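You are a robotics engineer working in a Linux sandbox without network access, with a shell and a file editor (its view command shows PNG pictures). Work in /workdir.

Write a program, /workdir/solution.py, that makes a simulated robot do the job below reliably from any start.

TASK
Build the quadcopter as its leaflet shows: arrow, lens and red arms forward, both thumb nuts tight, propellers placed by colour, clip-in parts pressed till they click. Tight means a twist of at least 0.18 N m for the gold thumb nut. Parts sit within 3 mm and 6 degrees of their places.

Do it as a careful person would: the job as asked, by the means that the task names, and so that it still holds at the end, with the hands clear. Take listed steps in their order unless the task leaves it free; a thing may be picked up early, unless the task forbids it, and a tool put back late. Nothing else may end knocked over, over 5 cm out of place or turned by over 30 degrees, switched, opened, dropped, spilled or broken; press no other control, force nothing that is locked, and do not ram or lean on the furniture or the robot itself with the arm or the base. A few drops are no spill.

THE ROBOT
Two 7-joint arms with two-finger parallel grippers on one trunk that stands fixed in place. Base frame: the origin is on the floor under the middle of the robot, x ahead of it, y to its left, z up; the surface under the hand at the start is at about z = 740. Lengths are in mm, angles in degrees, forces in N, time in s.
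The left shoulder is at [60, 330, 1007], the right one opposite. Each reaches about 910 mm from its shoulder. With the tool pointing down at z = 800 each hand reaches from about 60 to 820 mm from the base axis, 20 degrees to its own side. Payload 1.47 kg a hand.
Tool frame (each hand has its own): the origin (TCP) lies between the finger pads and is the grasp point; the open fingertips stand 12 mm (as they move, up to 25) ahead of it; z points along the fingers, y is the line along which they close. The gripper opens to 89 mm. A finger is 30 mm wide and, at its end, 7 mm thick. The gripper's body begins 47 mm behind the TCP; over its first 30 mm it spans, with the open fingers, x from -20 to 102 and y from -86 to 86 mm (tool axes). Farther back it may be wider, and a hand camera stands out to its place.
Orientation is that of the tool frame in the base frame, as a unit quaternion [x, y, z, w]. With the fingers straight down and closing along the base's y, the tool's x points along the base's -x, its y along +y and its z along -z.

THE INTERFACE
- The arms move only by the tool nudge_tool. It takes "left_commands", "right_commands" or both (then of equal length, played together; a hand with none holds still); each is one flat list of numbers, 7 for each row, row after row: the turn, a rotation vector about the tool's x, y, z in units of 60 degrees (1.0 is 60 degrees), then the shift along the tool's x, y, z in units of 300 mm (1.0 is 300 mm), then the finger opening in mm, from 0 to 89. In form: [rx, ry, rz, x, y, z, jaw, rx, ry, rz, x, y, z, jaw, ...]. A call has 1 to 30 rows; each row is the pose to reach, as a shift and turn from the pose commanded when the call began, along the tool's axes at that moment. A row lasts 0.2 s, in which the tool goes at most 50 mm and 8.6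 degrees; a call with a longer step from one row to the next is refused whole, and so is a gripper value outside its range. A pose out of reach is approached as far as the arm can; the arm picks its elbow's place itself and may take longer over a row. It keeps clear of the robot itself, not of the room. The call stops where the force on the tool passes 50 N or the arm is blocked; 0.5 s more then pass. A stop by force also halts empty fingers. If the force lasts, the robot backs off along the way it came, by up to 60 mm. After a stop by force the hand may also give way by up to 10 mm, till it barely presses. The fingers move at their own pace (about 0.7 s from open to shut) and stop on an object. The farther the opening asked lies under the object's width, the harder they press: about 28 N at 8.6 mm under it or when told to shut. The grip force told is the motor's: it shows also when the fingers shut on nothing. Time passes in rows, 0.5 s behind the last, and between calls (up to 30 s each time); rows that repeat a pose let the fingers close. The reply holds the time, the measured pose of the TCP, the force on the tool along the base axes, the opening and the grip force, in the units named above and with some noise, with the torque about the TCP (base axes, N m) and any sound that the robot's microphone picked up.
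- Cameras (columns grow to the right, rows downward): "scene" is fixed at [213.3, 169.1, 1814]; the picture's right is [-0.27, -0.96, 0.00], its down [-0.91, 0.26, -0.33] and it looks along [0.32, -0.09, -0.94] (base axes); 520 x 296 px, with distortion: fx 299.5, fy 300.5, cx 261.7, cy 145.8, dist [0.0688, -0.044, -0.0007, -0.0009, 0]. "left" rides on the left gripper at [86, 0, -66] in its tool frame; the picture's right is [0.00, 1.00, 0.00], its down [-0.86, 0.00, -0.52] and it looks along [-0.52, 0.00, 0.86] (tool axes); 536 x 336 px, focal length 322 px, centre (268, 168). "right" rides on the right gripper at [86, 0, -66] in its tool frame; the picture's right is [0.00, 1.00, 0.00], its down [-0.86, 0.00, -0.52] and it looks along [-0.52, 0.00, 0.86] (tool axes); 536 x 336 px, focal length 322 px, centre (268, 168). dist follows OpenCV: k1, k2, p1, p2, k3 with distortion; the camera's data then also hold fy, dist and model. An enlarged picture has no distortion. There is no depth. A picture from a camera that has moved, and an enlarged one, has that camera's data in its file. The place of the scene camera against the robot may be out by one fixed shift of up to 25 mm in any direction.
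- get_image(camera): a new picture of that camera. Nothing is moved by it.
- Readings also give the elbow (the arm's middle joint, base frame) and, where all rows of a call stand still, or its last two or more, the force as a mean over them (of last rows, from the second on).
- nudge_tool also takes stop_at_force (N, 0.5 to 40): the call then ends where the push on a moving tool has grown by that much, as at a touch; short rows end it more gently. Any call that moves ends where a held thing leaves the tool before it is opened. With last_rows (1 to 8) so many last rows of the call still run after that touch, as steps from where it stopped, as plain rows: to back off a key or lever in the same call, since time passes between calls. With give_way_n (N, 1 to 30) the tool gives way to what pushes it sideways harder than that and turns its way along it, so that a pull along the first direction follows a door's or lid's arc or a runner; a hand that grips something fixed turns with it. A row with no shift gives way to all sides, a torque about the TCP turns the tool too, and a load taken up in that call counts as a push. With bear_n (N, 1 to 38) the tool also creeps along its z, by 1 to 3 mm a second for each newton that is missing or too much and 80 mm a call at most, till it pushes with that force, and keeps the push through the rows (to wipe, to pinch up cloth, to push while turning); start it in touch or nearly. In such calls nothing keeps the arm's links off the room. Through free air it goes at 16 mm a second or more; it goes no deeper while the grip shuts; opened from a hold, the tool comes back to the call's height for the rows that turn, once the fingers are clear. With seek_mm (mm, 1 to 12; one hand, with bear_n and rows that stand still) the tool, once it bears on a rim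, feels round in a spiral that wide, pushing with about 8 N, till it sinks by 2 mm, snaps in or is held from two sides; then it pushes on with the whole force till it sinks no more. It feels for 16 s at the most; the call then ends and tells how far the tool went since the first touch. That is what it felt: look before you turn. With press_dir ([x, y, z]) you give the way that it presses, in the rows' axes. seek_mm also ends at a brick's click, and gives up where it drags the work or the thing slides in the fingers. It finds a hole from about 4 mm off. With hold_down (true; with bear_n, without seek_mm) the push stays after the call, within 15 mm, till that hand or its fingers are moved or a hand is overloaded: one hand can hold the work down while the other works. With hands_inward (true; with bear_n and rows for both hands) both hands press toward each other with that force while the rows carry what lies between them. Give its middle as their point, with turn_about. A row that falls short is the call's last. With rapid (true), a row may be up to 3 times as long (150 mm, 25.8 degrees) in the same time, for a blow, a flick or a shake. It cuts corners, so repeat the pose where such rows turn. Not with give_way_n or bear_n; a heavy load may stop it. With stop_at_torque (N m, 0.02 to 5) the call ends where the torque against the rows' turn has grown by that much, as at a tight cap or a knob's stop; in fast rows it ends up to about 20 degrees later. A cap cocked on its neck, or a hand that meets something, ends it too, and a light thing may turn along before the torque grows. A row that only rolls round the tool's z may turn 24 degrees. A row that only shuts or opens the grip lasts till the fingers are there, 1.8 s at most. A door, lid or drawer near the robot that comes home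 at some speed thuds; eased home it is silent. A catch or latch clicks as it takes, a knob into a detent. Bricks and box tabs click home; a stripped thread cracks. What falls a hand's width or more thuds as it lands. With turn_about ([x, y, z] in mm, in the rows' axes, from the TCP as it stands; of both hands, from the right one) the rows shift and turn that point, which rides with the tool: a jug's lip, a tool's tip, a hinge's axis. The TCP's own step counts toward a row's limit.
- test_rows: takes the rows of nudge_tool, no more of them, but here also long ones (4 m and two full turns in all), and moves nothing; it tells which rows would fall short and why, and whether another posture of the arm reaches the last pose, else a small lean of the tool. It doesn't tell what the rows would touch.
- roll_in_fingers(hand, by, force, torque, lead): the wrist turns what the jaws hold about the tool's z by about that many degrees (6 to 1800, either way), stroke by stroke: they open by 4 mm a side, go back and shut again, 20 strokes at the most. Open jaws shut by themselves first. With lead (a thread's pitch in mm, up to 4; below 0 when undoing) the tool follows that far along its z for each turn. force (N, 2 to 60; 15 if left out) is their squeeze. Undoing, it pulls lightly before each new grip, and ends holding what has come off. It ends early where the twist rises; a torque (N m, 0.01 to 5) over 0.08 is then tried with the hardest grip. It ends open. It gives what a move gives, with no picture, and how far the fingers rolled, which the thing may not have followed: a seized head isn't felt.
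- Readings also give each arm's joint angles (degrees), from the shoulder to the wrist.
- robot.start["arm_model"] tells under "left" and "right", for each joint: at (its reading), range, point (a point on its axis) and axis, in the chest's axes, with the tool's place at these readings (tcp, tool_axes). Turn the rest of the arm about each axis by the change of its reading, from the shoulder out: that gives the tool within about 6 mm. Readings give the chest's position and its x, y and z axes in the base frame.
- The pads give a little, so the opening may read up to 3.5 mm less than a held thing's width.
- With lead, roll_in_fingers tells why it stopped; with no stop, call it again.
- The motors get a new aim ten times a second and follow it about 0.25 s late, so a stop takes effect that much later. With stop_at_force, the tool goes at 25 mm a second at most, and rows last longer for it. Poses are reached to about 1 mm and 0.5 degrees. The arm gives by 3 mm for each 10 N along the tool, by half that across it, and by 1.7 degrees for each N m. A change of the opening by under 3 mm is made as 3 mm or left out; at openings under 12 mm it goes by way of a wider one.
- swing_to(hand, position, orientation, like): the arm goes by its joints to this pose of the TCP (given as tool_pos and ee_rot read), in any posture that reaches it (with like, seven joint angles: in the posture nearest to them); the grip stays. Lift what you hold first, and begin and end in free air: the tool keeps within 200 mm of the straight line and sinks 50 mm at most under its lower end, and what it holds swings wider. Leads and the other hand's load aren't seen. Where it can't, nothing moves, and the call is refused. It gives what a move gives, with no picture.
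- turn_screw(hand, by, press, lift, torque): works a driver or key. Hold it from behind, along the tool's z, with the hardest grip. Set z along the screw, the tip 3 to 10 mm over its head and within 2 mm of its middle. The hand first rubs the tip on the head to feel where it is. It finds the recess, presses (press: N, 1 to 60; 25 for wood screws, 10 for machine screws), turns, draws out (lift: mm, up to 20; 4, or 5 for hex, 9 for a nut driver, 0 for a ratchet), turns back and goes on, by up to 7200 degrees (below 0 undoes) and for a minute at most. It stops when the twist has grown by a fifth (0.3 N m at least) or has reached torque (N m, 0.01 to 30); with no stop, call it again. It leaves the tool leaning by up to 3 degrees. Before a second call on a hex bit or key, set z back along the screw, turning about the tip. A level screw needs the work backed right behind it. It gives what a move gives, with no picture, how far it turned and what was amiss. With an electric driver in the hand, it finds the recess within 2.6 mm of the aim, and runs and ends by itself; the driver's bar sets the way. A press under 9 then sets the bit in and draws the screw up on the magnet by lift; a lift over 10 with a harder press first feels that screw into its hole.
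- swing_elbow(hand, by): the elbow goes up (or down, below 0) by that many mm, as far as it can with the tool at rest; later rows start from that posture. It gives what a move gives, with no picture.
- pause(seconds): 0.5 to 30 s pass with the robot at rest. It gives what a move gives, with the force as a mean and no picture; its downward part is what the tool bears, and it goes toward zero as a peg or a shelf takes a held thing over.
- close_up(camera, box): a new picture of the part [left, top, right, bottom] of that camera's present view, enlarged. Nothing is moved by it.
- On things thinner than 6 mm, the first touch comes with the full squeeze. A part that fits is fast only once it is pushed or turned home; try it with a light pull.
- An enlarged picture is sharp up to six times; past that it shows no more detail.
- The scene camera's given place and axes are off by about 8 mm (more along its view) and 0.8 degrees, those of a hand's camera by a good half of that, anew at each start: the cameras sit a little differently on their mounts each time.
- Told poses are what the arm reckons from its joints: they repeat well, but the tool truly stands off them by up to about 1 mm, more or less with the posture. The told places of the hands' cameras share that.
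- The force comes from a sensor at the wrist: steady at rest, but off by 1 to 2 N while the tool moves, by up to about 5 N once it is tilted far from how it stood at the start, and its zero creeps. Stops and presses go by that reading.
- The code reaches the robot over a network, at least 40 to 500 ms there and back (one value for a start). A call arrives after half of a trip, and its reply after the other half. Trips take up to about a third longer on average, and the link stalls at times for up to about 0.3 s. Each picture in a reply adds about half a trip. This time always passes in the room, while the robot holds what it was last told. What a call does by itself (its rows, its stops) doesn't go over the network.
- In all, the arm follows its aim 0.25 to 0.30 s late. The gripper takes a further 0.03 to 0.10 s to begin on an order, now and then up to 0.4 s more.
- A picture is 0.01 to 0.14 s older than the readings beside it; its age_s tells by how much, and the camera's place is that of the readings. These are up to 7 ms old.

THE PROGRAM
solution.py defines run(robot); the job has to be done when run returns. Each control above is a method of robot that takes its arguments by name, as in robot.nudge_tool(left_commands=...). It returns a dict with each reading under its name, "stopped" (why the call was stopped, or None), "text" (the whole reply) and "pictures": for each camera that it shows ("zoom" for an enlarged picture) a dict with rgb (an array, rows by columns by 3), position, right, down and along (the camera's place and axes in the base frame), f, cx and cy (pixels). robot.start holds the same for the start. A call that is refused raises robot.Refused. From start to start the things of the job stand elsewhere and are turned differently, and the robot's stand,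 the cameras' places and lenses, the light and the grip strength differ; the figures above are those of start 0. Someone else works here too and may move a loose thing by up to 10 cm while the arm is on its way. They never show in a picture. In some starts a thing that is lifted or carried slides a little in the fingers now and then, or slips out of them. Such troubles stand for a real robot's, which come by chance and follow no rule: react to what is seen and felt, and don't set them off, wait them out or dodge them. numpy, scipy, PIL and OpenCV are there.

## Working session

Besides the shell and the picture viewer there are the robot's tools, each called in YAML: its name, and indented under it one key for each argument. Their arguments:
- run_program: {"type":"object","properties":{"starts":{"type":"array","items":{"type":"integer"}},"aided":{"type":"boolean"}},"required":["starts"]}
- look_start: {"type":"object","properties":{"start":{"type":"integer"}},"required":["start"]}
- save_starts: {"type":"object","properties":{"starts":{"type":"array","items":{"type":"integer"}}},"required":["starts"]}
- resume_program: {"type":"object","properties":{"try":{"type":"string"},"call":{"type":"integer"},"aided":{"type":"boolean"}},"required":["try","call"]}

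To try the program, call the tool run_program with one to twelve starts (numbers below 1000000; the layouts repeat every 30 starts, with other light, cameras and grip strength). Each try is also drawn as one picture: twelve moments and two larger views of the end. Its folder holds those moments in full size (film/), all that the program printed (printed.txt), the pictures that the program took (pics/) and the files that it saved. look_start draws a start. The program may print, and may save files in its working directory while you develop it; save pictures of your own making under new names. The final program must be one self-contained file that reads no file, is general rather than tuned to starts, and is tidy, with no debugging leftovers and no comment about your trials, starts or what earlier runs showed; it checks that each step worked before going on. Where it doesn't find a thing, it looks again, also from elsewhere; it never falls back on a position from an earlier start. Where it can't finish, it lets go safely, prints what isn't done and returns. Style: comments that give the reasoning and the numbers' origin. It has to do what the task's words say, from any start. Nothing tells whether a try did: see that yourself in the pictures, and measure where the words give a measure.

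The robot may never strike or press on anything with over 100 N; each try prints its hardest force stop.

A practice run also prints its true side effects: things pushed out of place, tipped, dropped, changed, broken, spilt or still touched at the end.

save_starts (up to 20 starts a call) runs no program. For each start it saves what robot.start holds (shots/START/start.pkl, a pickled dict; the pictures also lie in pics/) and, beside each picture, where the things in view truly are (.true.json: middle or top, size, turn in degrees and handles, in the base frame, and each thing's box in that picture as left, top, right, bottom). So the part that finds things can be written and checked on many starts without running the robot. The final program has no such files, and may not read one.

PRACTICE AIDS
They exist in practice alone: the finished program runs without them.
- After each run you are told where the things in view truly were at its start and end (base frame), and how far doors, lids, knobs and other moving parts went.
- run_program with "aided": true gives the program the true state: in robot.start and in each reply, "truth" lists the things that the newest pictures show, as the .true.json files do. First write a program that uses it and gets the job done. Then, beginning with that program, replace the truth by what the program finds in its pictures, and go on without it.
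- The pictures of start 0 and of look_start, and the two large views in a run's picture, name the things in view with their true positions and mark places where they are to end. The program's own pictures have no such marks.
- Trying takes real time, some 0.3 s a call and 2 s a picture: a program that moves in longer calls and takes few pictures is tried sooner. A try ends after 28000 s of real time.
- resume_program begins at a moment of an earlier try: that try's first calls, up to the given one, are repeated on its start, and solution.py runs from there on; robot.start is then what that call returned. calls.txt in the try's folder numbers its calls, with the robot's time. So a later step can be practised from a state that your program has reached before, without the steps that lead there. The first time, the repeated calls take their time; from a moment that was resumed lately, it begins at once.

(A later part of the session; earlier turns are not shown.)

run_program:
  starts: [260,261,262,263,264,266,267,268,269,270,272,273]
  aided: false

```text
start 260: the program ran to its end; ended at 1374 s after 676 calls; force stops 1, the hardest at 50 N; side effects: none; picture: runs/041_start260/film.png
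truly, at the start (base frame, mm): quadcopter hub plate middle [618.0, 86.0, 764.0], turned 93.0 degrees; red motor arm middle [439.0, 206.0, 766.0], turned 162.0 degrees; red motor arm middle [643.0, 298.0, 779.0], turned 94.0 degrees; white motor arm middle [587.0, 294.0, 779.0], turned 94.0 degrees; white motor arm middle [699.0, 302.0, 779.0], turned 94.0 degrees; top plate middle [827.0, 337.0, 762.0], turned 53.0 degrees; orange push-on propeller middle [417.0, -321.0, 748.0], turned 94.0 degrees; green push-on propeller middle [589.0, -360.0, 761.0], turned -11.0 degrees; orange push-on propeller middle [661.0, -193.0, 747.0], turned -98.0 degrees; green push-on propeller middle [551.0, -382.0, 755.0], turned 169.0 degrees; flight controller middle [609.0, -84.0, 748.0], turned -157.0 degrees; gold thumb nut middle [691.0, -381.0, 759.0], turned 79.0 degrees; gold thumb nut middle [680.0, -438.0, 759.0], turned 79.0 degrees; clip-in battery middle [904.0, -348.0, 753.0], turned -156.0 degrees; nose camera middle [704.0, -133.0, 755.0], turned -132.0 degrees; gps mast middle [722.0, -47.0, 762.0], turned 7.0 degrees
truly, at the end (base frame, mm): quadcopter hub plate middle [398.0, 5.0, 764.0], turned -1.0 degrees; red motor arm middle [469.0, 70.0, 771.0], turned 44.0 degrees; red motor arm middle [330.0, 73.0, 771.0], turned 134.0 degrees; white motor arm middle [328.0, -65.0, 771.0], turned -136.0 degrees; white motor arm middle [466.0, -68.0, 771.0], turned -46.0 degrees; top plate middle [399.0, 3.0, 780.0], turned -1.0 degrees; orange push-on propeller middle [506.0, 107.0, 799.0], turned -136.0 degrees; green push-on propeller middle [294.0, 111.0, 799.0], turned -44.0 degrees; orange push-on propeller middle [291.0, -101.0, 799.0], turned 44.0 degrees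; green push-on propeller middle [502.0, -105.0, 799.0], turned 133.0 degrees; gold thumb nut middle [397.0, -53.0, 787.0], turned 90.0 degrees; gold thumb nut middle [400.0, 59.0, 787.0], turned 65.0 degrees; gps mast middle [396.0, -84.0, 794.0], turned 27.0 degrees; blue speed controller middle [497.0, -700.0, 748.0], turned -6.0 degrees; spares box right front ear middle [386.0, -834.0, 741.0], turned to -0.0 degrees (shut 90.0, open 0.0); spares box inner wall middle [502.0, -780.0, 741.0], turned to -0.0 degrees (shut 90.0, open 0.0)
truly, parts that move: spares box right front ear turns from 90 (shut) to 0 (open) degrees: -0 at the start, -0 to -0 on the way, -0 at the end; spares box inner wall turns from 90 (shut) to 0 (open) degrees: -0 at the start, -0 to -0 on the way, -0 at the end
Trouble: the white arm no longer lies as it did.
The quadcopter is built.

start 261: the program ran to its end; ended at 1526 s after 804 calls; force stops 0; side effects: none; picture: runs/041_start261/film.png
truly, at the start (base frame, mm): quadcopter hub plate middle [449.0, -106.0, 764.0], turned -7.0 degrees; red motor arm middle [558.0, 304.0, 771.0], turned -19.0 degrees; red motor arm middle [735.0, 312.0, 779.0], turned 101.0 degrees; white motor arm middle [680.0, 301.0, 779.0], turned 101.0 degrees; white motor arm middle [790.0, 323.0, 779.0], turned 101.0 degrees; top plate middle [710.0, 26.0, 747.0], turned 179.0 degrees; orange push-on propeller middle [487.0, -334.0, 747.0], turned 6.0 degrees; green push-on propeller middle [657.0, -325.0, 761.0], turned 0.0 degrees; orange push-on propeller middle [707.0, -325.0, 761.0], turned 0.0 degrees; green push-on propeller middle [592.0, -253.0, 756.0], turned 18.0 degrees; flight controller middle [539.0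, -391.0, 756.0], turned 30.0 degrees; gold thumb nut middle [783.0, -378.0, 759.0], turned -72.0 degrees; gold thumb nut middle [786.0, -452.0, 751.0], turned -92.0 degrees; clip-in battery middle [793.0, -138.0, 753.0], turned -8.0 degrees; nose camera middle [723.0, -488.0, 755.0], turned -22.0 degrees; gps mast middle [710.0, -144.0, 762.0], turned 140.0 degrees
truly, at the end (base frame, mm): quadcopter hub plate middle [431.0, 1.0, 764.0], turned 2.0 degrees; red motor arm middle [497.0, 71.0, 771.0], turned 48.0 degrees; red motor arm middle [359.0, 65.0, 771.0], turned 138.0 degrees; white motor arm middle [366.0, -73.0, 771.0], turned -132.0 degrees; white motor arm middle [504.0, -67.0, 771.0], turned -41.0 degrees; top plate middle [431.0, -1.0, 780.0], turned -177.0 degrees; orange push-on propeller middle [532.0, 109.0, 799.0], turned 47.0 degrees; green push-on propeller middle [321.0, 100.0, 799.0], turned -42.0 degrees; orange push-on propeller middle [331.0, -112.0, 799.0], turned -131.0 degrees; green push-on propeller middle [543.0, -101.0, 799.0], turned 138.0 degrees; gold thumb nut middle [429.0, 55.0, 787.0], turned -89.0 degrees; gold thumb nut middle [433.0, -57.0, 787.0], turned -81.0 degrees; clip-in battery middle [431.0, -1.0, 789.0], turned 3.0 degrees; nose camera middle [427.0, 94.0, 766.0], turned 2.0 degrees; gps mast middle [435.0, -88.0, 794.0], turned -30.0 degrees; ball bearing middle [577.0, 570.0, 761.0], turned 90.0 degrees
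The quadcopter is built.

start 262: the program ran to its end; ended at 1512 s after 793 calls; force stops 0; side effects: none; picture: runs/041_start262/film.png
truly, at the start (base frame, mm): quadcopter hub plate middle [543.0, 91.0, 764.0], turned 98.0 degrees; red motor arm middle [439.0, 402.0, 766.0], turned -22.0 degrees; red motor arm middle [699.0, 386.0, 779.0], turned 94.0 degrees; white motor arm middle [648.0, 402.0, 779.0], turned 94.0 degrees; white motor arm middle [759.0, 410.0, 779.0], turned 94.0 degrees; top plate middle [913.0, 457.0, 758.0], turned -79.0 degrees; orange push-on propeller middle [499.0, -261.0, 748.0], turned -81.0 degrees; green push-on propeller middle [668.0, -266.0, 755.0], turned -5.0 degrees; orange push-on propeller middle [707.0, -225.0, 761.0], turned 0.0 degrees; green push-on propeller middle [607.0, -225.0, 761.0], turned 0.0 degrees; flight controller middle [857.0, -218.0, 756.0], turned -106.0 degrees; gold thumb nut middle [748.0, -303.0, 759.0], turned -174.0 degrees; gold thumb nut middle [654.0, -396.0, 751.0], turned -59.0 degrees; clip-in battery middle [765.0, 227.0, 753.0], turned 31.0 degrees; nose camera middle [733.0, 81.0, 755.0], turned 93.0 degrees; gps mast middle [580.0, -81.0, 754.0], turned 111.0 degrees
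truly, at the end (base frame, mm): quadcopter hub plate middle [417.0, -37.0, 764.0], turned -15.0 degrees; red motor arm middle [501.0, 9.0, 771.0], turned 30.0 degrees; red motor arm middle [367.0, 45.0, 771.0], turned 120.0 degrees; white motor arm middle [332.0, -89.0, 771.0], turned -150.0 degrees; white motor arm middle [467.0, -124.0, 771.0], turned -59.0 degrees; top plate middle [416.0, -39.0, 780.0], turned 166.0 degrees; orange push-on propeller middle [287.0, -115.0, 799.0], turned 30.0 degrees; green push-on propeller middle [494.0, -168.0, 799.0], turned -59.0 degrees; orange push-on propeller middle [546.0, 36.0, 799.0], turned 30.0 degrees; green push-on propeller middle [342.0, 91.0, 799.0], turned -59.0 degrees; gold thumb nut middle [431.0, 15.0, 787.0], turned -170.0 degrees; gold thumb nut middle [402.0, -94.0, 787.0], turned -16.0 degrees; clip-in battery middle [416.0, -39.0, 789.0], turned -15.0 degrees; nose camera middle [441.0, 53.0, 766.0], turned -15.0 degrees; gps mast middle [395.0, -124.0, 794.0], turned 43.0 degrees; spares box right front ear middle [436.0, -734.0, 741.0], turned to -0.0 degrees (shut 90.0, open 0.0)
truly, parts that move: spares box right front ear turns from 90 (shut) to 0 (open) degrees: -0 at the start, -0 to -0 on the way, -0 at the end
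Trouble: the red arm slipped out of the fingers.
The quadcopter is built.

start 263: the program ran to its end; ended at 1334 s after 587 calls; force stops 0; side effects: none; picture: runs/041_start263/film.png
truly, at the start (base frame, mm): quadcopter hub plate middle [561.0, 144.0, 764.0], turned -176.0 degrees; red motor arm middle [359.0, 269.0, 766.0], turned 123.0 degrees; red motor arm middle [663.0, 395.0, 779.0], turned 92.0 degrees; white motor arm middle [586.0, 362.0, 774.0], turned -65.0 degrees; white motor arm middle [719.0, 396.0, 779.0], turned 92.0 degrees; top plate middle [867.0, 462.0, 756.0], turned 34.0 degrees; orange push-on propeller middle [507.0, -225.0, 761.0], turned 0.0 degrees; green push-on propeller middle [607.0, -225.0, 761.0], turned 0.0 degrees; orange push-on propeller middle [657.0, -225.0, 761.0], turned 0.0 degrees; green push-on propeller middle [557.0, -225.0, 761.0], turned 0.0 degrees; flight controller middle [575.0, -86.0, 748.0], turned -118.0 degrees; gold thumb nut middle [712.0, -227.0, 759.0], turned 90.0 degrees; gold thumb nut middle [752.0, -389.0, 751.0], turned 15.0 degrees; clip-in battery middle [712.0, 17.0, 753.0], turned 77.0 degrees; nose camera middle [645.0, -347.0, 755.0], turned 15.0 degrees; gps mast middle [750.0, -68.0, 762.0], turned 91.0 degrees
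truly, at the end (base frame, mm): quadcopter hub plate middle [338.0, -2.0, 764.0], turned -179.0 degrees; red motor arm middle [271.0, -71.0, 771.0], turned -133.0 degrees; red motor arm middle [408.0, -68.0, 771.0], turned -44.0 degrees; white motor arm middle [268.0, 68.0, 771.0], turned 136.0 degrees; white motor arm middle [406.0, 71.0, 771.0], turned 45.0 degrees; top plate middle [338.0, 0.0, 780.0], turned -178.0 degrees; orange push-on propeller middle [235.0, -109.0, 799.0], turned 46.0 degrees; green push-on propeller middle [231.0, 104.0, 799.0], turned -43.0 degrees; orange push-on propeller middle [443.0, 108.0, 799.0], turned 46.0 degrees; green push-on propeller middle [445.0, -104.0, 799.0], turned -46.0 degrees; gold thumb nut middle [337.0, 56.0, 787.0], turned 123.0 degrees; gold thumb nut middle [339.0, -56.0, 787.0], turned 43.0 degrees; clip-in battery middle [338.0, 0.0, 790.0], turned 1.0 degrees; nose camera middle [340.0, -95.0, 766.0], turned -179.0 degrees; gps mast middle [336.0, 87.0, 794.0], turned 49.0 degrees; spares box right front ear middle [386.0, -734.0, 741.0], turned to -0.0 degrees (shut 90.0, open 0.0)
truly, parts that move: spares box right front ear turns from 90 (shut) to 0 (open) degrees: -0 at the start, -0 to -0 on the way, -0 at the end
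The quadcopter is built.

start 264: the program ran to its end; ended at 1276 s after 658 calls; force stops 0; side effects: none; picture: runs/041_start264/film.png
truly, at the start (base frame, mm): quadcopter hub plate middle [522.0, 15.0, 764.0], turned 114.0 degrees; red motor arm middle [525.0, 175.0, 766.0], turned 148.0 degrees; red motor arm middle [601.0, 336.0, 779.0], turned 91.0 degrees; white motor arm middle [545.0, 335.0, 779.0], turned 91.0 degrees; white motor arm middle [657.0, 336.0, 779.0], turned 91.0 degrees; top plate middle [802.0, 402.0, 758.0], turned -4.0 degrees; orange push-on propeller middle [532.0, -322.0, 761.0], turned 5.0 degrees; green push-on propeller middle [631.0, -312.0, 761.0], turned 5.0 degrees; orange push-on propeller middle [681.0, -308.0, 761.0], turned 5.0 degrees; green push-on propeller middle [582.0, -317.0, 761.0], turned 5.0 degrees; flight controller middle [725.0, -49.0, 748.0], turned 34.0 degrees; gold thumb nut middle [699.0, -158.0, 751.0], turned 119.0 degrees; gold thumb nut middle [727.0, -332.0, 759.0], turned -45.0 degrees; clip-in battery middle [406.0, -155.0, 753.0], turned 20.0 degrees; nose camera middle [678.0, 54.0, 755.0], turned -51.0 degrees; gps mast middle [572.0, -135.0, 762.0], turned -5.0 degrees
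truly, at the end (base frame, mm): quadcopter hub plate middle [340.0, 18.0, 764.0], turned -179.0 degrees; red motor arm middle [271.0, -50.0, 771.0], turned -135.0 degrees; red motor arm middle [410.0, -48.0, 771.0], turned -44.0 degrees; white motor arm middle [408.0, 90.0, 771.0], turned 46.0 degrees; white motor arm middle [270.0, 88.0, 771.0], turned 135.0 degrees; top plate middle [340.0, 20.0, 780.0], turned 1.0 degrees; orange push-on propeller middle [445.0, 127.0, 799.0], turned -134.0 degrees; green push-on propeller middle [447.0, -84.0, 799.0], turned 135.0 degrees; orange push-on propeller middle [235.0, -87.0, 799.0], turned -135.0 degrees; green push-on propeller middle [233.0, 125.0, 799.0], turned 136.0 degrees; gold thumb nut middle [339.0, 76.0, 787.0], turned 179.0 degrees; gold thumb nut middle [340.0, -36.0, 787.0], turned -24.0 degrees; clip-in battery middle [340.0, 20.0, 789.0], turned 0.0 degrees; nose camera middle [341.0, -75.0, 766.0], turned -179.0 degrees; gps mast middle [339.0, 107.0, 794.0], turned 18.0 degrees; brass bearing spacer middle [527.0, 565.0, 763.0], turned 90.0 degrees
Trouble: the top plate slipped out of the fingers.
Trouble: the right arm found no way.
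Trouble: the right arm found no way.
The quadcopter is built.

start 266: the program ran to its end; ended at 1546 s after 814 calls; force stops 0; side effects: none; picture: runs/041_start266/film.png
truly, at the start (base frame, mm): quadcopter hub plate middle [585.0, 0.0, 764.0], turned 79.0 degrees; red motor arm middle [466.0, 250.0, 772.0], turned 89.0 degrees; red motor arm middle [575.0, 338.0, 779.0], turned 95.0 degrees; white motor arm middle [519.0, 333.0, 779.0], turned 95.0 degrees; white motor arm middle [631.0, 344.0, 779.0], turned 95.0 degrees; top plate middle [753.0, 360.0, 763.0], turned -80.0 degrees; orange push-on propeller middle [451.0, -168.0, 749.0], turned -30.0 degrees; green push-on propeller middle [607.0, -225.0, 761.0], turned 0.0 degrees; orange push-on propeller middle [657.0, -225.0, 761.0], turned 0.0 degrees; green push-on propeller middle [557.0, -225.0, 761.0], turned 0.0 degrees; flight controller middle [717.0, -208.0, 756.0], turned -91.0 degrees; gold thumb nut middle [755.0, -40.0, 751.0], turned 166.0 degrees; gold thumb nut middle [725.0, -257.0, 759.0], turned -166.0 degrees; clip-in battery middle [674.0, -388.0, 753.0], turned 105.0 degrees; nose camera middle [776.0, -391.0, 755.0], turned 57.0 degrees; gps mast middle [896.0, -253.0, 762.0], turned -76.0 degrees
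truly, at the end (base frame, mm): quadcopter hub plate middle [360.0, 42.0, 764.0], turned -15.0 degrees; red motor arm middle [310.0, 124.0, 771.0], turned 121.0 degrees; red motor arm middle [444.0, 89.0, 771.0], turned 31.0 degrees; white motor arm middle [275.0, -10.0, 771.0], turned -150.0 degrees; white motor arm middle [408.0, -45.0, 771.0], turned -60.0 degrees; top plate middle [359.0, 39.0, 780.0], turned 165.0 degrees; orange push-on propeller middle [230.0, -36.0, 799.0], turned 29.0 degrees; green push-on propeller middle [434.0, -90.0, 799.0], turned -61.0 degrees; orange push-on propeller middle [489.0, 115.0, 799.0], turned 30.0 degrees; green push-on propeller middle [283.0, 168.0, 799.0], turned -58.0 degrees; gold thumb nut middle [345.0, -15.0, 787.0], turned 27.0 degrees; gold thumb nut middle [374.0, 93.0, 787.0], turned 167.0 degrees; clip-in battery middle [359.0, 39.0, 790.0], turned 165.0 degrees; nose camera middle [384.0, 131.0, 766.0], turned -15.0 degrees; gps mast middle [336.0, -45.0, 794.0], turned 84.0 degrees; spares box right front ear middle [386.0, -734.0, 741.0], turned to -0.0 degrees (shut 90.0, open 0.0)
truly, parts that move: spares box right front ear turns from 90 (shut) to 0 (open) degrees: -0 at the start, -0 to -0 on the way, -0 at the end
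Trouble: the fingers didn't close on the flight controller as they should.
Trouble: the flight controller slipped out of the fingers.
Trouble: the rear left propeller isn't on its seat.
Trouble: the green propeller has shifted in the fingers.
Trouble: the green propeller slipped out of the fingers.
The quadcopter is built.

start 267: the program ran to its end; ended at 1531 s after 818 calls; force stops 0; side effects: none; picture: runs/041_start267/film.png
truly, at the start (base frame, mm): quadcopter hub plate middle [675.0, -20.0, 764.0], turned -90.0 degrees; red motor arm middle [511.0, 234.0, 779.0], turned 94.0 degrees; red motor arm middle [616.0, 270.0, 779.0], turned 94.0 degrees; white motor arm middle [560.0, 266.0, 779.0], turned 94.0 degrees; white motor arm middle [672.0, 274.0, 779.0], turned 94.0 degrees; top plate middle [672.0, 108.0, 747.0], turned 92.0 degrees; orange push-on propeller middle [491.0, -265.0, 755.0], turned -85.0 degrees; green push-on propeller middle [622.0, -231.0, 755.0], turned 12.0 degrees; orange push-on propeller middle [664.0, -233.0, 755.0], turned 16.0 degrees; green push-on propeller middle [576.0, -385.0, 755.0], turned -164.0 degrees; flight controller middle [668.0, -120.0, 748.0], turned -3.0 degrees; gold thumb nut middle [717.0, -257.0, 759.0], turned -3.0 degrees; gold thumb nut middle [878.0, -447.0, 751.0], turned 120.0 degrees; clip-in battery middle [815.0, -88.0, 753.0], turned 178.0 degrees; nose camera middle [910.0, -338.0, 755.0], turned 30.0 degrees; gps mast middle [700.0, -364.0, 770.0], turned -49.0 degrees
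truly, at the end (base frame, mm): quadcopter hub plate middle [413.0, -19.0, 764.0], turned 1.0 degrees; red motor arm middle [482.0, 49.0, 771.0], turned 46.0 degrees; red motor arm middle [344.0, 48.0, 771.0], turned 135.0 degrees; white motor arm middle [346.0, -91.0, 771.0], turned -133.0 degrees; white motor arm middle [483.0, -89.0, 771.0], turned -45.0 degrees; top plate middle [413.0, -21.0, 780.0], turned 1.0 degrees; orange push-on propeller middle [518.0, 86.0, 799.0], turned -134.0 degrees; green push-on propeller middle [307.0, 84.0, 799.0], turned 136.0 degrees; orange push-on propeller middle [310.0, -129.0, 799.0], turned 47.0 degrees; green push-on propeller middle [520.0, -126.0, 799.0], turned -45.0 degrees; gold thumb nut middle [413.0, 35.0, 787.0], turned 2.0 degrees; gold thumb nut middle [414.0, -77.0, 787.0], turned 78.0 degrees; clip-in battery middle [413.0, -21.0, 789.0], turned -179.0 degrees; nose camera middle [412.0, 74.0, 766.0], turned 1.0 degrees; gps mast middle [415.0, -108.0, 794.0], turned -25.0 degrees; blue speed controller middle [547.0, -700.0, 748.0], turned -6.0 degrees
Trouble: the top plate slipped out of the fingers.
Trouble: the battery slipped out of the fingers.
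Trouble: the fingers didn't close on the nose camera as they should.
The quadcopter is built.

start 268: the program ran to its end; ended at 1330 s after 577 calls; force stops 0; side effects: none; picture: runs/041_start268/film.png
truly, at the start (base frame, mm): quadcopter hub plate middle [484.0, -53.0, 764.0], turned 108.0 degrees; red motor arm middle [540.0, 233.0, 772.0], turned 21.0 degrees; red motor arm middle [671.0, 265.0, 779.0], turned 95.0 degrees; white motor arm middle [583.0, 76.0, 766.0], turned 10.0 degrees; white motor arm middle [727.0, 269.0, 779.0], turned 95.0 degrees; top plate middle [887.0, 286.0, 757.0], turned 119.0 degrees; orange push-on propeller middle [548.0, -358.0, 755.0], turned 158.0 degrees; green push-on propeller middle [607.0, -375.0, 761.0], turned 0.0 degrees; orange push-on propeller middle [657.0, -375.0, 761.0], turned 0.0 degrees; green push-on propeller middle [574.0, -223.0, 747.0], turned -99.0 degrees; flight controller middle [609.0, -563.0, 748.0], turned -170.0 degrees; gold thumb nut middle [712.0, -218.0, 751.0], turned -127.0 degrees; gold thumb nut middle [712.0, -435.0, 759.0], turned 90.0 degrees; clip-in battery middle [682.0, -80.0, 753.0], turned -49.0 degrees; nose camera middle [835.0, -415.0, 755.0], turned -85.0 degrees; gps mast middle [783.0, -550.0, 762.0], turned 94.0 degrees
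truly, at the end (base frame, mm): quadcopter hub plate middle [339.0, -1.0, 764.0], turned -179.0 degrees; red motor arm middle [409.0, -66.0, 771.0], turned -44.0 degrees; red motor arm middle [271.0, -70.0, 771.0], turned -134.0 degrees; white motor arm middle [407.0, 72.0, 771.0], turned 46.0 degrees; white motor arm middle [269.0, 70.0, 771.0], turned 135.0 degrees; top plate middle [339.0, 1.0, 780.0], turned 1.0 degrees; orange push-on propeller middle [443.0, 109.0, 799.0], turned 46.0 degrees; green push-on propeller middle [233.0, 107.0, 799.0], turned 136.0 degrees; orange push-on propeller middle [235.0, -107.0, 799.0], turned -134.0 degrees; green push-on propeller middle [446.0, -103.0, 799.0], turned -44.0 degrees; gold thumb nut middle [340.0, -54.0, 787.0], turned 175.0 degrees; gold thumb nut middle [338.0, 58.0, 787.0], turned 174.0 degrees; clip-in battery middle [339.0, 1.0, 789.0], turned 1.0 degrees; nose camera middle [340.0, -93.0, 766.0], turned -179.0 degrees; gps mast middle [337.0, 89.0, 794.0], turned -58.0 degrees; ball bearing middle [527.0, 520.0, 761.0], turned 90.0 degrees
The quadcopter is built.

start 269: the program ran to its end; ended at 1680 s after 827 calls; force stops 0; side effects: none; picture: runs/041_start269/film.png
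truly, at the start (base frame, mm): quadcopter hub plate middle [601.0, 60.0, 764.0], turned 170.0 degrees; red motor arm middle [369.0, 268.0, 766.0], turned 61.0 degrees; red motor arm middle [654.0, 288.0, 779.0], turned 92.0 degrees; white motor arm middle [598.0, 285.0, 779.0], turned 92.0 degrees; white motor arm middle [710.0, 290.0, 779.0], turned 92.0 degrees; top plate middle [832.0, 356.0, 759.0], turned -114.0 degrees; orange push-on propeller middle [507.0, -325.0, 761.0], turned 0.0 degrees; green push-on propeller middle [596.0, -183.0, 750.0], turned -180.0 degrees; orange push-on propeller middle [657.0, -325.0, 761.0], turned 0.0 degrees; green push-on propeller middle [557.0, -325.0, 761.0], turned 0.0 degrees; flight controller middle [818.0, -273.0, 754.0], turned -7.0 degrees; gold thumb nut middle [744.0, -329.0, 759.0], turned 136.0 degrees; gold thumb nut middle [712.0, -385.0, 759.0], turned 90.0 degrees; clip-in battery middle [527.0, -162.0, 753.0], turned 14.0 degrees; nose camera middle [664.0, -98.0, 755.0], turned -44.0 degrees; gps mast middle [844.0, -472.0, 762.0], turned 57.0 degrees
truly, at the end (base frame, mm): quadcopter hub plate middle [415.0, 37.0, 764.0], turned -166.0 degrees; red motor arm middle [365.0, -45.0, 771.0], turned -121.0 degrees; red motor arm middle [499.0, -11.0, 771.0], turned -30.0 degrees; white motor arm middle [465.0, 123.0, 771.0], turned 59.0 degrees; white motor arm middle [331.0, 89.0, 771.0], turned 149.0 degrees; top plate middle [414.0, 39.0, 780.0], turned -166.0 degrees; orange push-on propeller middle [492.0, 167.0, 799.0], turned -121.0 degrees; green push-on propeller middle [286.0, 115.0, 799.0], turned -30.0 degrees; orange push-on propeller middle [339.0, -90.0, 799.0], turned -121.0 degrees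; green push-on propeller middle [544.0, -37.0, 799.0], turned -31.0 degrees; gold thumb nut middle [428.0, -15.0, 787.0], turned 84.0 degrees; gold thumb nut middle [401.0, 93.0, 787.0], turned 49.0 degrees; clip-in battery middle [414.0, 39.0, 789.0], turned 14.0 degrees; nose camera middle [438.0, -53.0, 766.0], turned -166.0 degrees; gps mast middle [393.0, 123.0, 794.0], turned 48.0 degrees; ball bearing middle [527.0, 570.0, 761.0], turned 90.0 degrees
Trouble: the fingers didn't close on the flight controller as they should.
Trouble: the green propeller slipped out of the fingers.
Trouble: the green propeller slipped out of the fingers.
The quadcopter is built.

start 270: the program ran to its end; ended at 1524 s after 693 calls; force stops 0; side effects: none; picture: runs/041_start270/film.png
truly, at the start (base frame, mm): quadcopter hub plate middle [592.0, 53.0, 764.0], turned 106.0 degrees; red motor arm middle [417.0, 415.0, 771.0], turned 73.0 degrees; red motor arm middle [570.0, 424.0, 779.0], turned 90.0 degrees; white motor arm middle [511.0, 454.0, 779.0], turned 101.0 degrees; white motor arm middle [626.0, 424.0, 779.0], turned 90.0 degrees; top plate middle [759.0, 428.0, 761.0], turned 69.0 degrees; orange push-on propeller middle [508.0, -224.0, 756.0], turned 172.0 degrees; green push-on propeller middle [615.0, -264.0, 761.0], turned -8.0 degrees; orange push-on propeller middle [665.0, -271.0, 761.0], turned -8.0 degrees; green push-on propeller middle [566.0, -257.0, 761.0], turned -8.0 degrees; flight controller middle [408.0, -247.0, 748.0], turned 96.0 degrees; gold thumb nut middle [722.0, -263.0, 759.0], turned 96.0 degrees; gold thumb nut middle [751.0, -425.0, 751.0], turned 124.0 degrees; clip-in battery middle [830.0, -233.0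, 760.0], turned -92.0 degrees; nose camera middle [748.0, -17.0, 755.0], turned -136.0 degrees; gps mast middle [581.0, -90.0, 762.0], turned 146.0 degrees
truly, at the end (base frame, mm): quadcopter hub plate middle [336.0, -2.0, 764.0], turned 179.0 degrees; red motor arm middle [404.0, -69.0, 771.0], turned -46.0 degrees; red motor arm middle [267.0, -67.0, 771.0], turned -135.0 degrees; white motor arm middle [407.0, 69.0, 771.0], turned 43.0 degrees; white motor arm middle [268.0, 71.0, 771.0], turned 134.0 degrees; top plate middle [336.0, 1.0, 780.0], turned -1.0 degrees; orange push-on propeller middle [230.0, -104.0, 799.0], turned -135.0 degrees; green push-on propeller middle [440.0, -106.0, 799.0], turned -46.0 degrees; orange push-on propeller middle [445.0, 105.0, 799.0], turned 43.0 degrees; green push-on propeller middle [232.0, 109.0, 799.0], turned -46.0 degrees; gold thumb nut middle [337.0, 57.0, 787.0], turned 141.0 degrees; gold thumb nut middle [335.0, -55.0, 787.0], turned 92.0 degrees; clip-in battery middle [336.0, 1.0, 789.0], turned -1.0 degrees; nose camera middle [334.0, -94.0, 766.0], turned 179.0 degrees; gps mast middle [337.0, 88.0, 794.0], turned -50.0 degrees; spares box right front ear middle [386.0, -734.0, 741.0], turned to -0.0 degrees (shut 90.0, open 0.0)
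truly, parts that move: spares box right front ear turns from 90 (shut) to 0 (open) degrees: -0 at the start, -0 to -0 on the way, -0 at the end
Trouble: the fingers didn't close on the battery as they should.
The quadcopter is built.

start 272: the program ran to its end; ended at 1460 s after 641 calls; force stops 0; side effects: none; picture: runs/041_start272/film.png
truly, at the start (base frame, mm): quadcopter hub plate middle [475.0, -99.0, 764.0], turned 176.0 degrees; red motor arm middle [416.0, 162.0, 766.0], turned 99.0 degrees; red motor arm middle [654.0, 271.0, 779.0], turned 88.0 degrees; white motor arm middle [621.0, 314.0, 770.0], turned 93.0 degrees; white motor arm middle [710.0, 269.0, 779.0], turned 88.0 degrees; top plate middle [821.0, 298.0, 763.0], turned 105.0 degrees; orange push-on propeller middle [442.0, -326.0, 748.0], turned -42.0 degrees; green push-on propeller middle [601.0, -238.0, 748.0], turned -173.0 degrees; orange push-on propeller middle [667.0, -355.0, 761.0], turned -2.0 degrees; green push-on propeller middle [567.0, -351.0, 761.0], turned -2.0 degrees; flight controller middle [480.0, -426.0, 753.0], turned 82.0 degrees; gold thumb nut middle [716.0, -331.0, 759.0], turned 22.0 degrees; gold thumb nut middle [714.0, -440.0, 759.0], turned 163.0 degrees; clip-in battery middle [743.0, -247.0, 758.0], turned -51.0 degrees; nose camera middle [769.0, -56.0, 755.0], turned -177.0 degrees; gps mast middle [732.0, -535.0, 762.0], turned 41.0 degrees
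truly, at the end (base frame, mm): quadcopter hub plate middle [402.0, -83.0, 764.0], turned -179.0 degrees; red motor arm middle [334.0, -152.0, 771.0], turned -133.0 degrees; red motor arm middle [472.0, -148.0, 771.0], turned -44.0 degrees; white motor arm middle [470.0, -11.0, 771.0], turned 45.0 degrees; white motor arm middle [331.0, -13.0, 771.0], turned 136.0 degrees; top plate middle [402.0, -80.0, 780.0], turned 1.0 degrees; orange push-on propeller middle [299.0, -190.0, 799.0], turned -133.0 degrees; green push-on propeller middle [294.0, 24.0, 799.0], turned 136.0 degrees; orange push-on propeller middle [506.0, 26.0, 799.0], turned 45.0 degrees; green push-on propeller middle [510.0, -184.0, 799.0], turned 136.0 degrees; gold thumb nut middle [403.0, -136.0, 787.0], turned -16.0 degrees; gold thumb nut middle [401.0, -24.0, 787.0], turned -134.0 degrees; clip-in battery middle [402.0, -80.0, 789.0], turned 1.0 degrees; nose camera middle [404.0, -175.0, 766.0], turned -179.0 degrees; gps mast middle [400.0, 7.0, 794.0], turned 46.0 degrees; ball bearing middle [577.0, 520.0, 761.0], turned 90.0 degrees
Trouble: the flight controller slipped out of the fingers.
Trouble: the flight controller isn't where it was seen.
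The quadcopter is built.

start 273: the program ran to its end; ended at 1375 s after 715 calls; force stops 0; side effects: none; picture: runs/041_start273/film.png
truly, at the start (base frame, mm): quadcopter hub plate middle [622.0, 68.0, 764.0], turned -20.0 degrees; red motor arm middle [484.0, 324.0, 766.0], turned 97.0 degrees; red motor arm middle [686.0, 400.0, 779.0], turned 95.0 degrees; white motor arm middle [600.0, 224.0, 766.0], turned 2.0 degrees; white motor arm middle [741.0, 405.0, 779.0], turned 95.0 degrees; top plate middle [849.0, 452.0, 763.0], turned 20.0 degrees; orange push-on propeller middle [427.0, -184.0, 747.0], turned 44.0 degrees; green push-on propeller middle [607.0, -225.0, 761.0], turned 0.0 degrees; orange push-on propeller middle [657.0, -225.0, 761.0], turned 0.0 degrees; green push-on propeller middle [557.0, -225.0, 761.0], turned 0.0 degrees; flight controller middle [760.0, -397.0, 748.0], turned -77.0 degrees; gold thumb nut middle [721.0, -222.0, 759.0], turned 147.0 degrees; gold thumb nut middle [712.0, -285.0, 759.0], turned 90.0 degrees; clip-in battery middle [489.0, -281.0, 761.0], turned -100.0 degrees; nose camera middle [739.0, -106.0, 754.0], turned -34.0 degrees; gps mast middle [894.0, -214.0, 762.0], turned 70.0 degrees
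truly, at the end (base frame, mm): quadcopter hub plate middle [395.0, 40.0, 764.0], turned -3.0 degrees; red motor arm middle [467.0, 103.0, 771.0], turned 42.0 degrees; red motor arm middle [330.0, 111.0, 771.0], turned 132.0 degrees; white motor arm middle [322.0, -28.0, 771.0], turned -137.0 degrees; white motor arm middle [460.0, -35.0, 771.0], turned -49.0 degrees; top plate middle [395.0, 38.0, 780.0], turned -3.0 degrees; orange push-on propeller middle [506.0, 138.0, 799.0], turned -138.0 degrees; green push-on propeller middle [494.0, -74.0, 799.0], turned -49.0 degrees; orange push-on propeller middle [284.0, -63.0, 799.0], turned 43.0 degrees; green push-on propeller middle [295.0, 150.0, 799.0], turned -47.0 degrees; gold thumb nut middle [398.0, 94.0, 787.0], turned 148.0 degrees; gold thumb nut middle [392.0, -18.0, 787.0], turned 121.0 degrees; clip-in battery middle [395.0, 38.0, 789.0], turned -3.0 degrees; nose camera middle [400.0, 133.0, 766.0], turned -3.0 degrees; gps mast middle [390.0, -49.0, 794.0], turned -81.0 degrees; spares box right front ear middle [386.0, -734.0, 741.0], turned to -0.0 degrees (shut 90.0, open 0.0)
truly, parts that move: spares box right front ear turns from 90 (shut) to 0 (open) degrees: -0 at the start, -0 to -0 on the way, -0 at the end
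The quadcopter is built.
```

```bash
cd /workdir; cmp solution.py runs/041_start273/solution.py && echo same; cat /tmp/ends2.py; cat > /tmp/e41.txt <<'EOF'
260|-1|399 3|469 70 330 73|328 -65 466 -68|506 107 291 -101|294 111 502 -105|397 -53 400 59||396 -84
261|2|431 -1|497 71 359 65|366 -73 504 -67|532 109 331 -112|321 100 543 -101|429 55 433 -57|427 94|435 -88
262|-15|416 -39|501 9 367 45|332 -89 467 -124|287 -115 546 36|494 -168 342 91|431 15 402 -94|441 53|395 -124
263|-179|338 0|271 -71 408 -68|268 68 406 71|235 -109 443 108|231 104 445 -104|337 56 339 -56|340 -95|336 87
264|-179|340 20|271 -50 410 -48|408 90 270 88|445 127 235 -87|447 -84 233 125|339 76 340 -36|341 -75|339 107
266|-15|359 39|310 124 444 89|275 -10 408 -45|230 -36 489 115|434 -90 283 168|345 -15 374 93|384 131|336 -45
267|1|413 -21|482 49 344 48|346 -91 483 -89|518 86 310 -129|307 84 520 -126|413 35 414 -77|412 74|415 -108
268|-179|339 1|409 -66 271 -70|407 72 269 70|443 109 235 -107|233 107 446 -103|340 -54 338 58|340 -93|337 89
269|-166|414 39|365 -45 499 -11|465 123 331 89|492 167 339 -90|286 115 544 -37|428 -15 401 93|438 -53|393 123
270|179|336 1|404 -69 267 -67|407 69 268 71|230 -104 445 105|440 -106 232 109|337 57 335 -55|334 -94|337 88
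272|-179|402 -80|334 -152 472 -148|470 -11 331 -13|299 -190 506 26|294 24 510 -184|403 -136 401 -24|404 -175|400 7
273|-3|395 38|467 103 330 111|322 -28 460 -35|506 138 284 -63|494 -74 295 150|398 94 392 -18|400 133|390 -49
EOF
python3 /tmp/ends2.py /tmp/e41.txt
```

```text
same
import numpy as np,sys
from scipy.optimize import least_squares
N={'nut':[(0,56),(0,-56)],'cam':[(0,94.95)],'mast':[(0,-87)],'red':[(68.6,68.6),(-68.6,68.6)],'white':[(68.6,-68.6),(-68.6,-68.6)],'or':[(106.07,106.07),(-106.07,-106.07)],'gr':[(-106.07,106.07),(106.07,-106.07)]}
for l in open(sys.argv[1]):
    v=l.strip().split('|'); P=lambda s:np.array(s.split(),float).reshape(-1,2)
    yaw=float(v[1]); plate=P(v[2])[0]; parts=dict(zip(('red','white','or','gr','nut','cam','mast'),map(P,v[3:])))
    def off(x,k,p):
        a=np.radians(x[2]); R=np.array([[np.cos(a),-np.sin(a)],[np.sin(a),np.cos(a)]])
        return min(((p-x[:2])@R-n for n in np.array(N[k])),key=np.linalg.norm)
    x=least_squares(lambda x:np.r_[np.concatenate([off(x,k,p) for k in('nut','cam','mast') for p in parts[k]]),x[2]-yaw,0.6*(x[:2]-plate)],np.r_[plate,yaw]).x
    r={k:[round(float(np.linalg.norm(off(x,k,p))),1) for p in ps] for k,ps in parts.items()}
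    print(v[0],'worst',max(sum(r.values(),[])),r)
260 worst 1.7 {'red': [0.3, 1.7], 'white': [1.2, 1.0], 'or': [1.4, 1.5], 'gr': [1.4, 0.8], 'nut': [0.0, 0.1], 'cam': [], 'mast': [0.2]}
261 worst 2.3 {'red': [0.7, 0.8], 'white': [1.0, 1.6], 'or': [0.8, 1.7], 'gr': [0.7, 2.3], 'nut': [0.2, 0.4], 'cam': [0.2], 'mast': [0.4]}
262 worst 1.9 {'red': [0.8, 1.0], 'white': [1.1, 1.6], 'or': [0.2, 0.3], 'gr': [1.9, 1.3], 'nut': [0.2, 0.6], 'cam': [0.6], 'mast': [0.6]}
263 worst 1.3 {'red': [1.0, 0.8], 'white': [0.8, 1.3], 'or': [1.2, 1.2], 'gr': [1.3, 1.2], 'nut': [0.2, 0.1], 'cam': [0.1], 'mast': [0.2]}
264 worst 1.1 {'red': [1.1, 0.9], 'white': [0.8, 0.4], 'or': [0.5, 0.3], 'gr': [0.9, 0.5], 'nut': [0.1, 0.4], 'cam': [0.2], 'mast': [0.2]}
266 worst 2.0 {'red': [1.2, 1.8], 'white': [0.8, 0.5], 'or': [1.0, 1.3], 'gr': [1.1, 2.0], 'nut': [0.4, 0.2], 'cam': [0.3], 'mast': [0.5]}
267 worst 1.4 {'red': [1.0, 1.4], 'white': [0.4, 0.4], 'or': [0.6, 1.1], 'gr': [1.2, 1.2], 'nut': [0.3, 0.3], 'cam': [0.1], 'mast': [0.2]}
268 worst 2.3 {'red': [0.7, 2.2], 'white': [0.9, 0.7], 'or': [0.7, 1.2], 'gr': [2.3, 0.9], 'nut': [0.3, 0.2], 'cam': [0.3], 'mast': [0.3]}
269 worst 1.3 {'red': [0.6, 1.2], 'white': [1.1, 0.4], 'or': [1.1, 1.3], 'gr': [0.8, 1.0], 'nut': [0.4, 0.4], 'cam': [0.2], 'mast': [0.3]}
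270 worst 2.2 {'red': [0.8, 1.1], 'white': [1.6, 0.5], 'or': [2.2, 1.4], 'gr': [0.9, 0.5], 'nut': [0.2, 0.2], 'cam': [0.2], 'mast': [0.3]}
272 worst 2.2 {'red': [2.1, 0.8], 'white': [1.3, 1.0], 'or': [2.0, 2.2], 'gr': [0.3, 0.2], 'nut': [0.1, 0.2], 'cam': [0.1], 'mast': [0.2]}
273 worst 1.4 {'red': [0.2, 0.8], 'white': [1.4, 0.9], 'or': [0.6, 1.1], 'gr': [1.1, 0.4], 'nut': [0.1, 0.2], 'cam': [0.2], 'mast': [0.2]}
```

```bash
cd /workdir; ls runs/041_start260; ls runs/041_start260/pics | grep png | tail -8; ls runs/041_start260/film; cat runs/041_start260/printed.txt | tail -40; grep -n -i -E "force|stopp" runs/041_start260/calls.txt | grep -v stop_at_force | head -20; head -5 runs/041_start260/calls.txt | cut -c1-300
```

```text
calls.txt
film
film.png
pics
printed.txt
solution.py
679_right.png
697_zoom.png
699_zoom.png
702_right.png
707_right.png
710_right.png
727_right.png
729_right.png
00_0s.png
01_40s.png
02_109s.png
03_136s.png
04_194s.png
05_272s.png
06_383s.png
07_527s.png
08_812s.png
09_1014s.png
10_1184s.png
11_1374s.png
Trouble: the white arm no longer lies as it did.
The quadcopter is built.
1 4.0 s swing_to
2 7.7 s swing_to
3 7.9 s get_image
4 10.4 s swing_to
5 10.6 s get_image
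```

View /workdir/runs/041_start260/film.png

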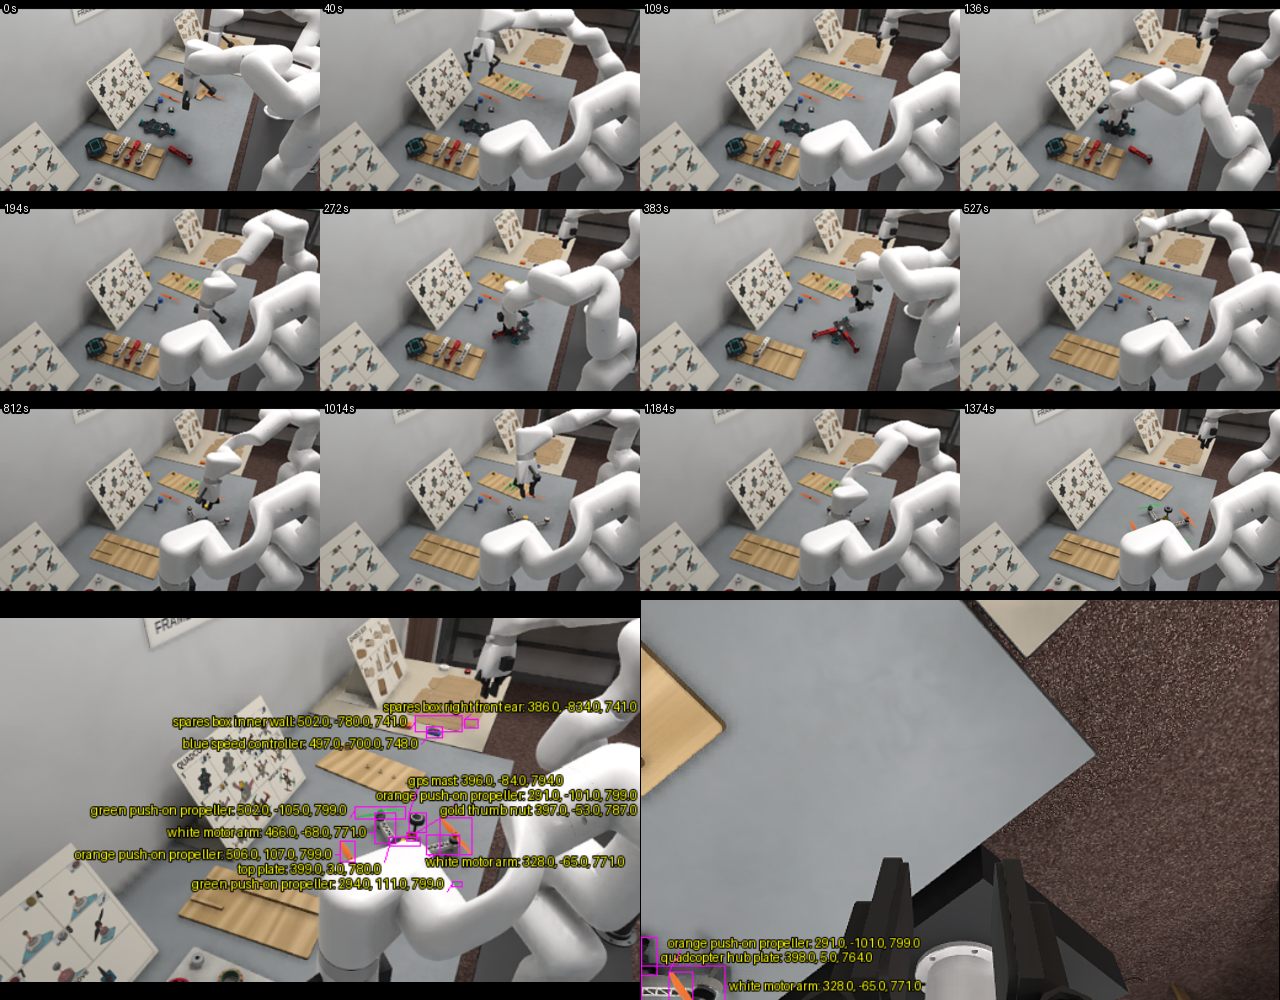

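View /workdir/runs/041_start260/pics/729_right.png

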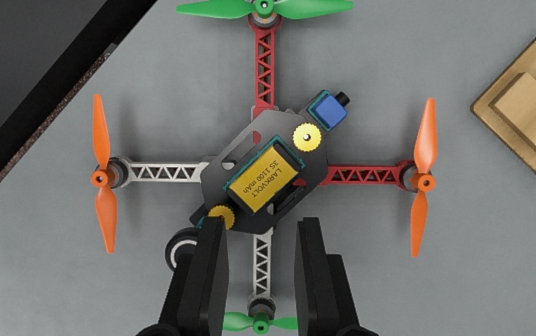

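```bash
cd /workdir; awk '{print $4}' runs/041_start260/calls.txt | sort | uniq -c; awk 'NF>4' runs/041_start260/calls.txt | head -40 | cut -c1-200
```

```text
     77 close_up
     73 get_image
    372 nudge_tool
      6 roll_in_fingers
    148 swing_to
```

```bash
cd /workdir; grep -n -i -E "torque|TIGHT|N m" solution.py | head -30; grep -n -E "open\(|np\.load|pickle|imread|imwrite|truth" solution.py; for d in runs/041_start*; do echo "== $d"; cat $d/printed.txt; done
```

```text
22:# Poses are 4 x 4 matrices; lengths are in mm and angles in degrees.
619:    """A fitted pose: T, its information matrix (shape's frame), and the length and share of
629:    """Information matrix of a pose whose turn, and the place of one point, are known to within these spreads.
641:    prior is the information matrix of the first T, in the shape's frame.
704:    (score, pose, rest's number), best first; a score is the area in mm2 that fits less the area
1024:    Each picture gives the thing's pose before the camera; only the right correction makes them
1070:        self.fast = False  # whether it is known to be home: clicked, tight, or down on its seat
1208:        return max(filter(None, fits), key=lambda fit: fit.merit, default=None)
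1345:        return min(89, round(self.pinch.width) + 2 * spare)
1400:    """A grasp that a hand can make on a thing where it lies.
1477:                        # Tight places and a wrist near its end stop cost more; it waits for its turn again.
1567:        # In a tight place the fingers may have to come askew, or take the part with the pads' edge.
1671:        return min(norm((wrists - hand.shoulder)[:, :2]).min() for hand in self.rig.hands)
1719:                return min(options)[2]
1865:        return min(lowest(shape, T @ local) for shape, local in self.carried(hand)) - self.bench.level
1973:        return min(self.rig.hands, key=lambda hand: norm(point - hand.shoulder) - 120 * (not hand.parked))
2067:        # Glare can make the black hub as bright as the bench; then all that is fixed on it has to tell its place.
2212:    clips: whether it clicks. lean: how far the tool may lean meanwhile.
2241:# N m. The task asks for 0.18, and the wrist's reading is good to about 0.02.
2242:TIGHT, TIGHT_ENOUGH = 0.28, 0.21
2245:# Where a part is tried when it stands on the rim of its seat, in mm toward the camera and
2315:        """A part that slipped on its way down may have dropped right into its guide."""
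2522:    def tighten(self, nut):
2546:            reply = self.rig.call("roll_in_fingers", hand=turner.name, by=1800, force=15, torque=TIGHT, lead=float(lead))
2549:            told = re.search(r"about ([\d.]+) N m", reply["stopped"] or "")
2551:                twists.append(TIGHT if "torque asked" in reply["stopped"] else float(told[1]) if told else 0.0)
2552:                if twists[-1] in (0, TIGHT) or len(twists) > 2:
2558:        if max(twists, default=0) < TIGHT_ENOUGH:
2559:            raise Trouble("the thumb nut didn't come tight")
2573:            self.tighten(thing)
== runs/041_start260
Trouble: the white arm no longer lies as it did.
The quadcopter is built.
== runs/041_start261
The quadcopter is built.
== runs/041_start262
Trouble: the red arm slipped out of the fingers.
The quadcopter is built.
== runs/041_start263
The quadcopter is built.
== runs/041_start264
Trouble: the top plate slipped out of the fingers.
Trouble: the right arm found no way.
Trouble: the right arm found no way.
The quadcopter is built.
== runs/041_start266
Trouble: the fingers didn't close on the flight controller as they should.
Trouble: the flight controller slipped out of the fingers.
Trouble: the rear left propeller isn't on its seat.
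Trouble: the green propeller has shifted in the fingers.
Trouble: the green propeller slipped out of the fingers.
The quadcopter is built.
== runs/041_start267
Trouble: the top plate slipped out of the fingers.
Trouble: the battery slipped out of the fingers.
Trouble: the fingers didn't close on the nose camera as they should.
The quadcopter is built.
== runs/041_start268
The quadcopter is built.
== runs/041_start269
Trouble: the fingers didn't close on the flight controller as they should.
Trouble: the green propeller slipped out of the fingers.
Trouble: the green propeller slipped out of the fingers.
The quadcopter is built.
== runs/041_start270
Trouble: the fingers didn't close on the battery as they should.
The quadcopter is built.
== runs/041_start272
Trouble: the flight controller slipped out of the fingers.
Trouble: the flight controller isn't where it was seen.
The quadcopter is built.
== runs/041_start273
The quadcopter is built.
```

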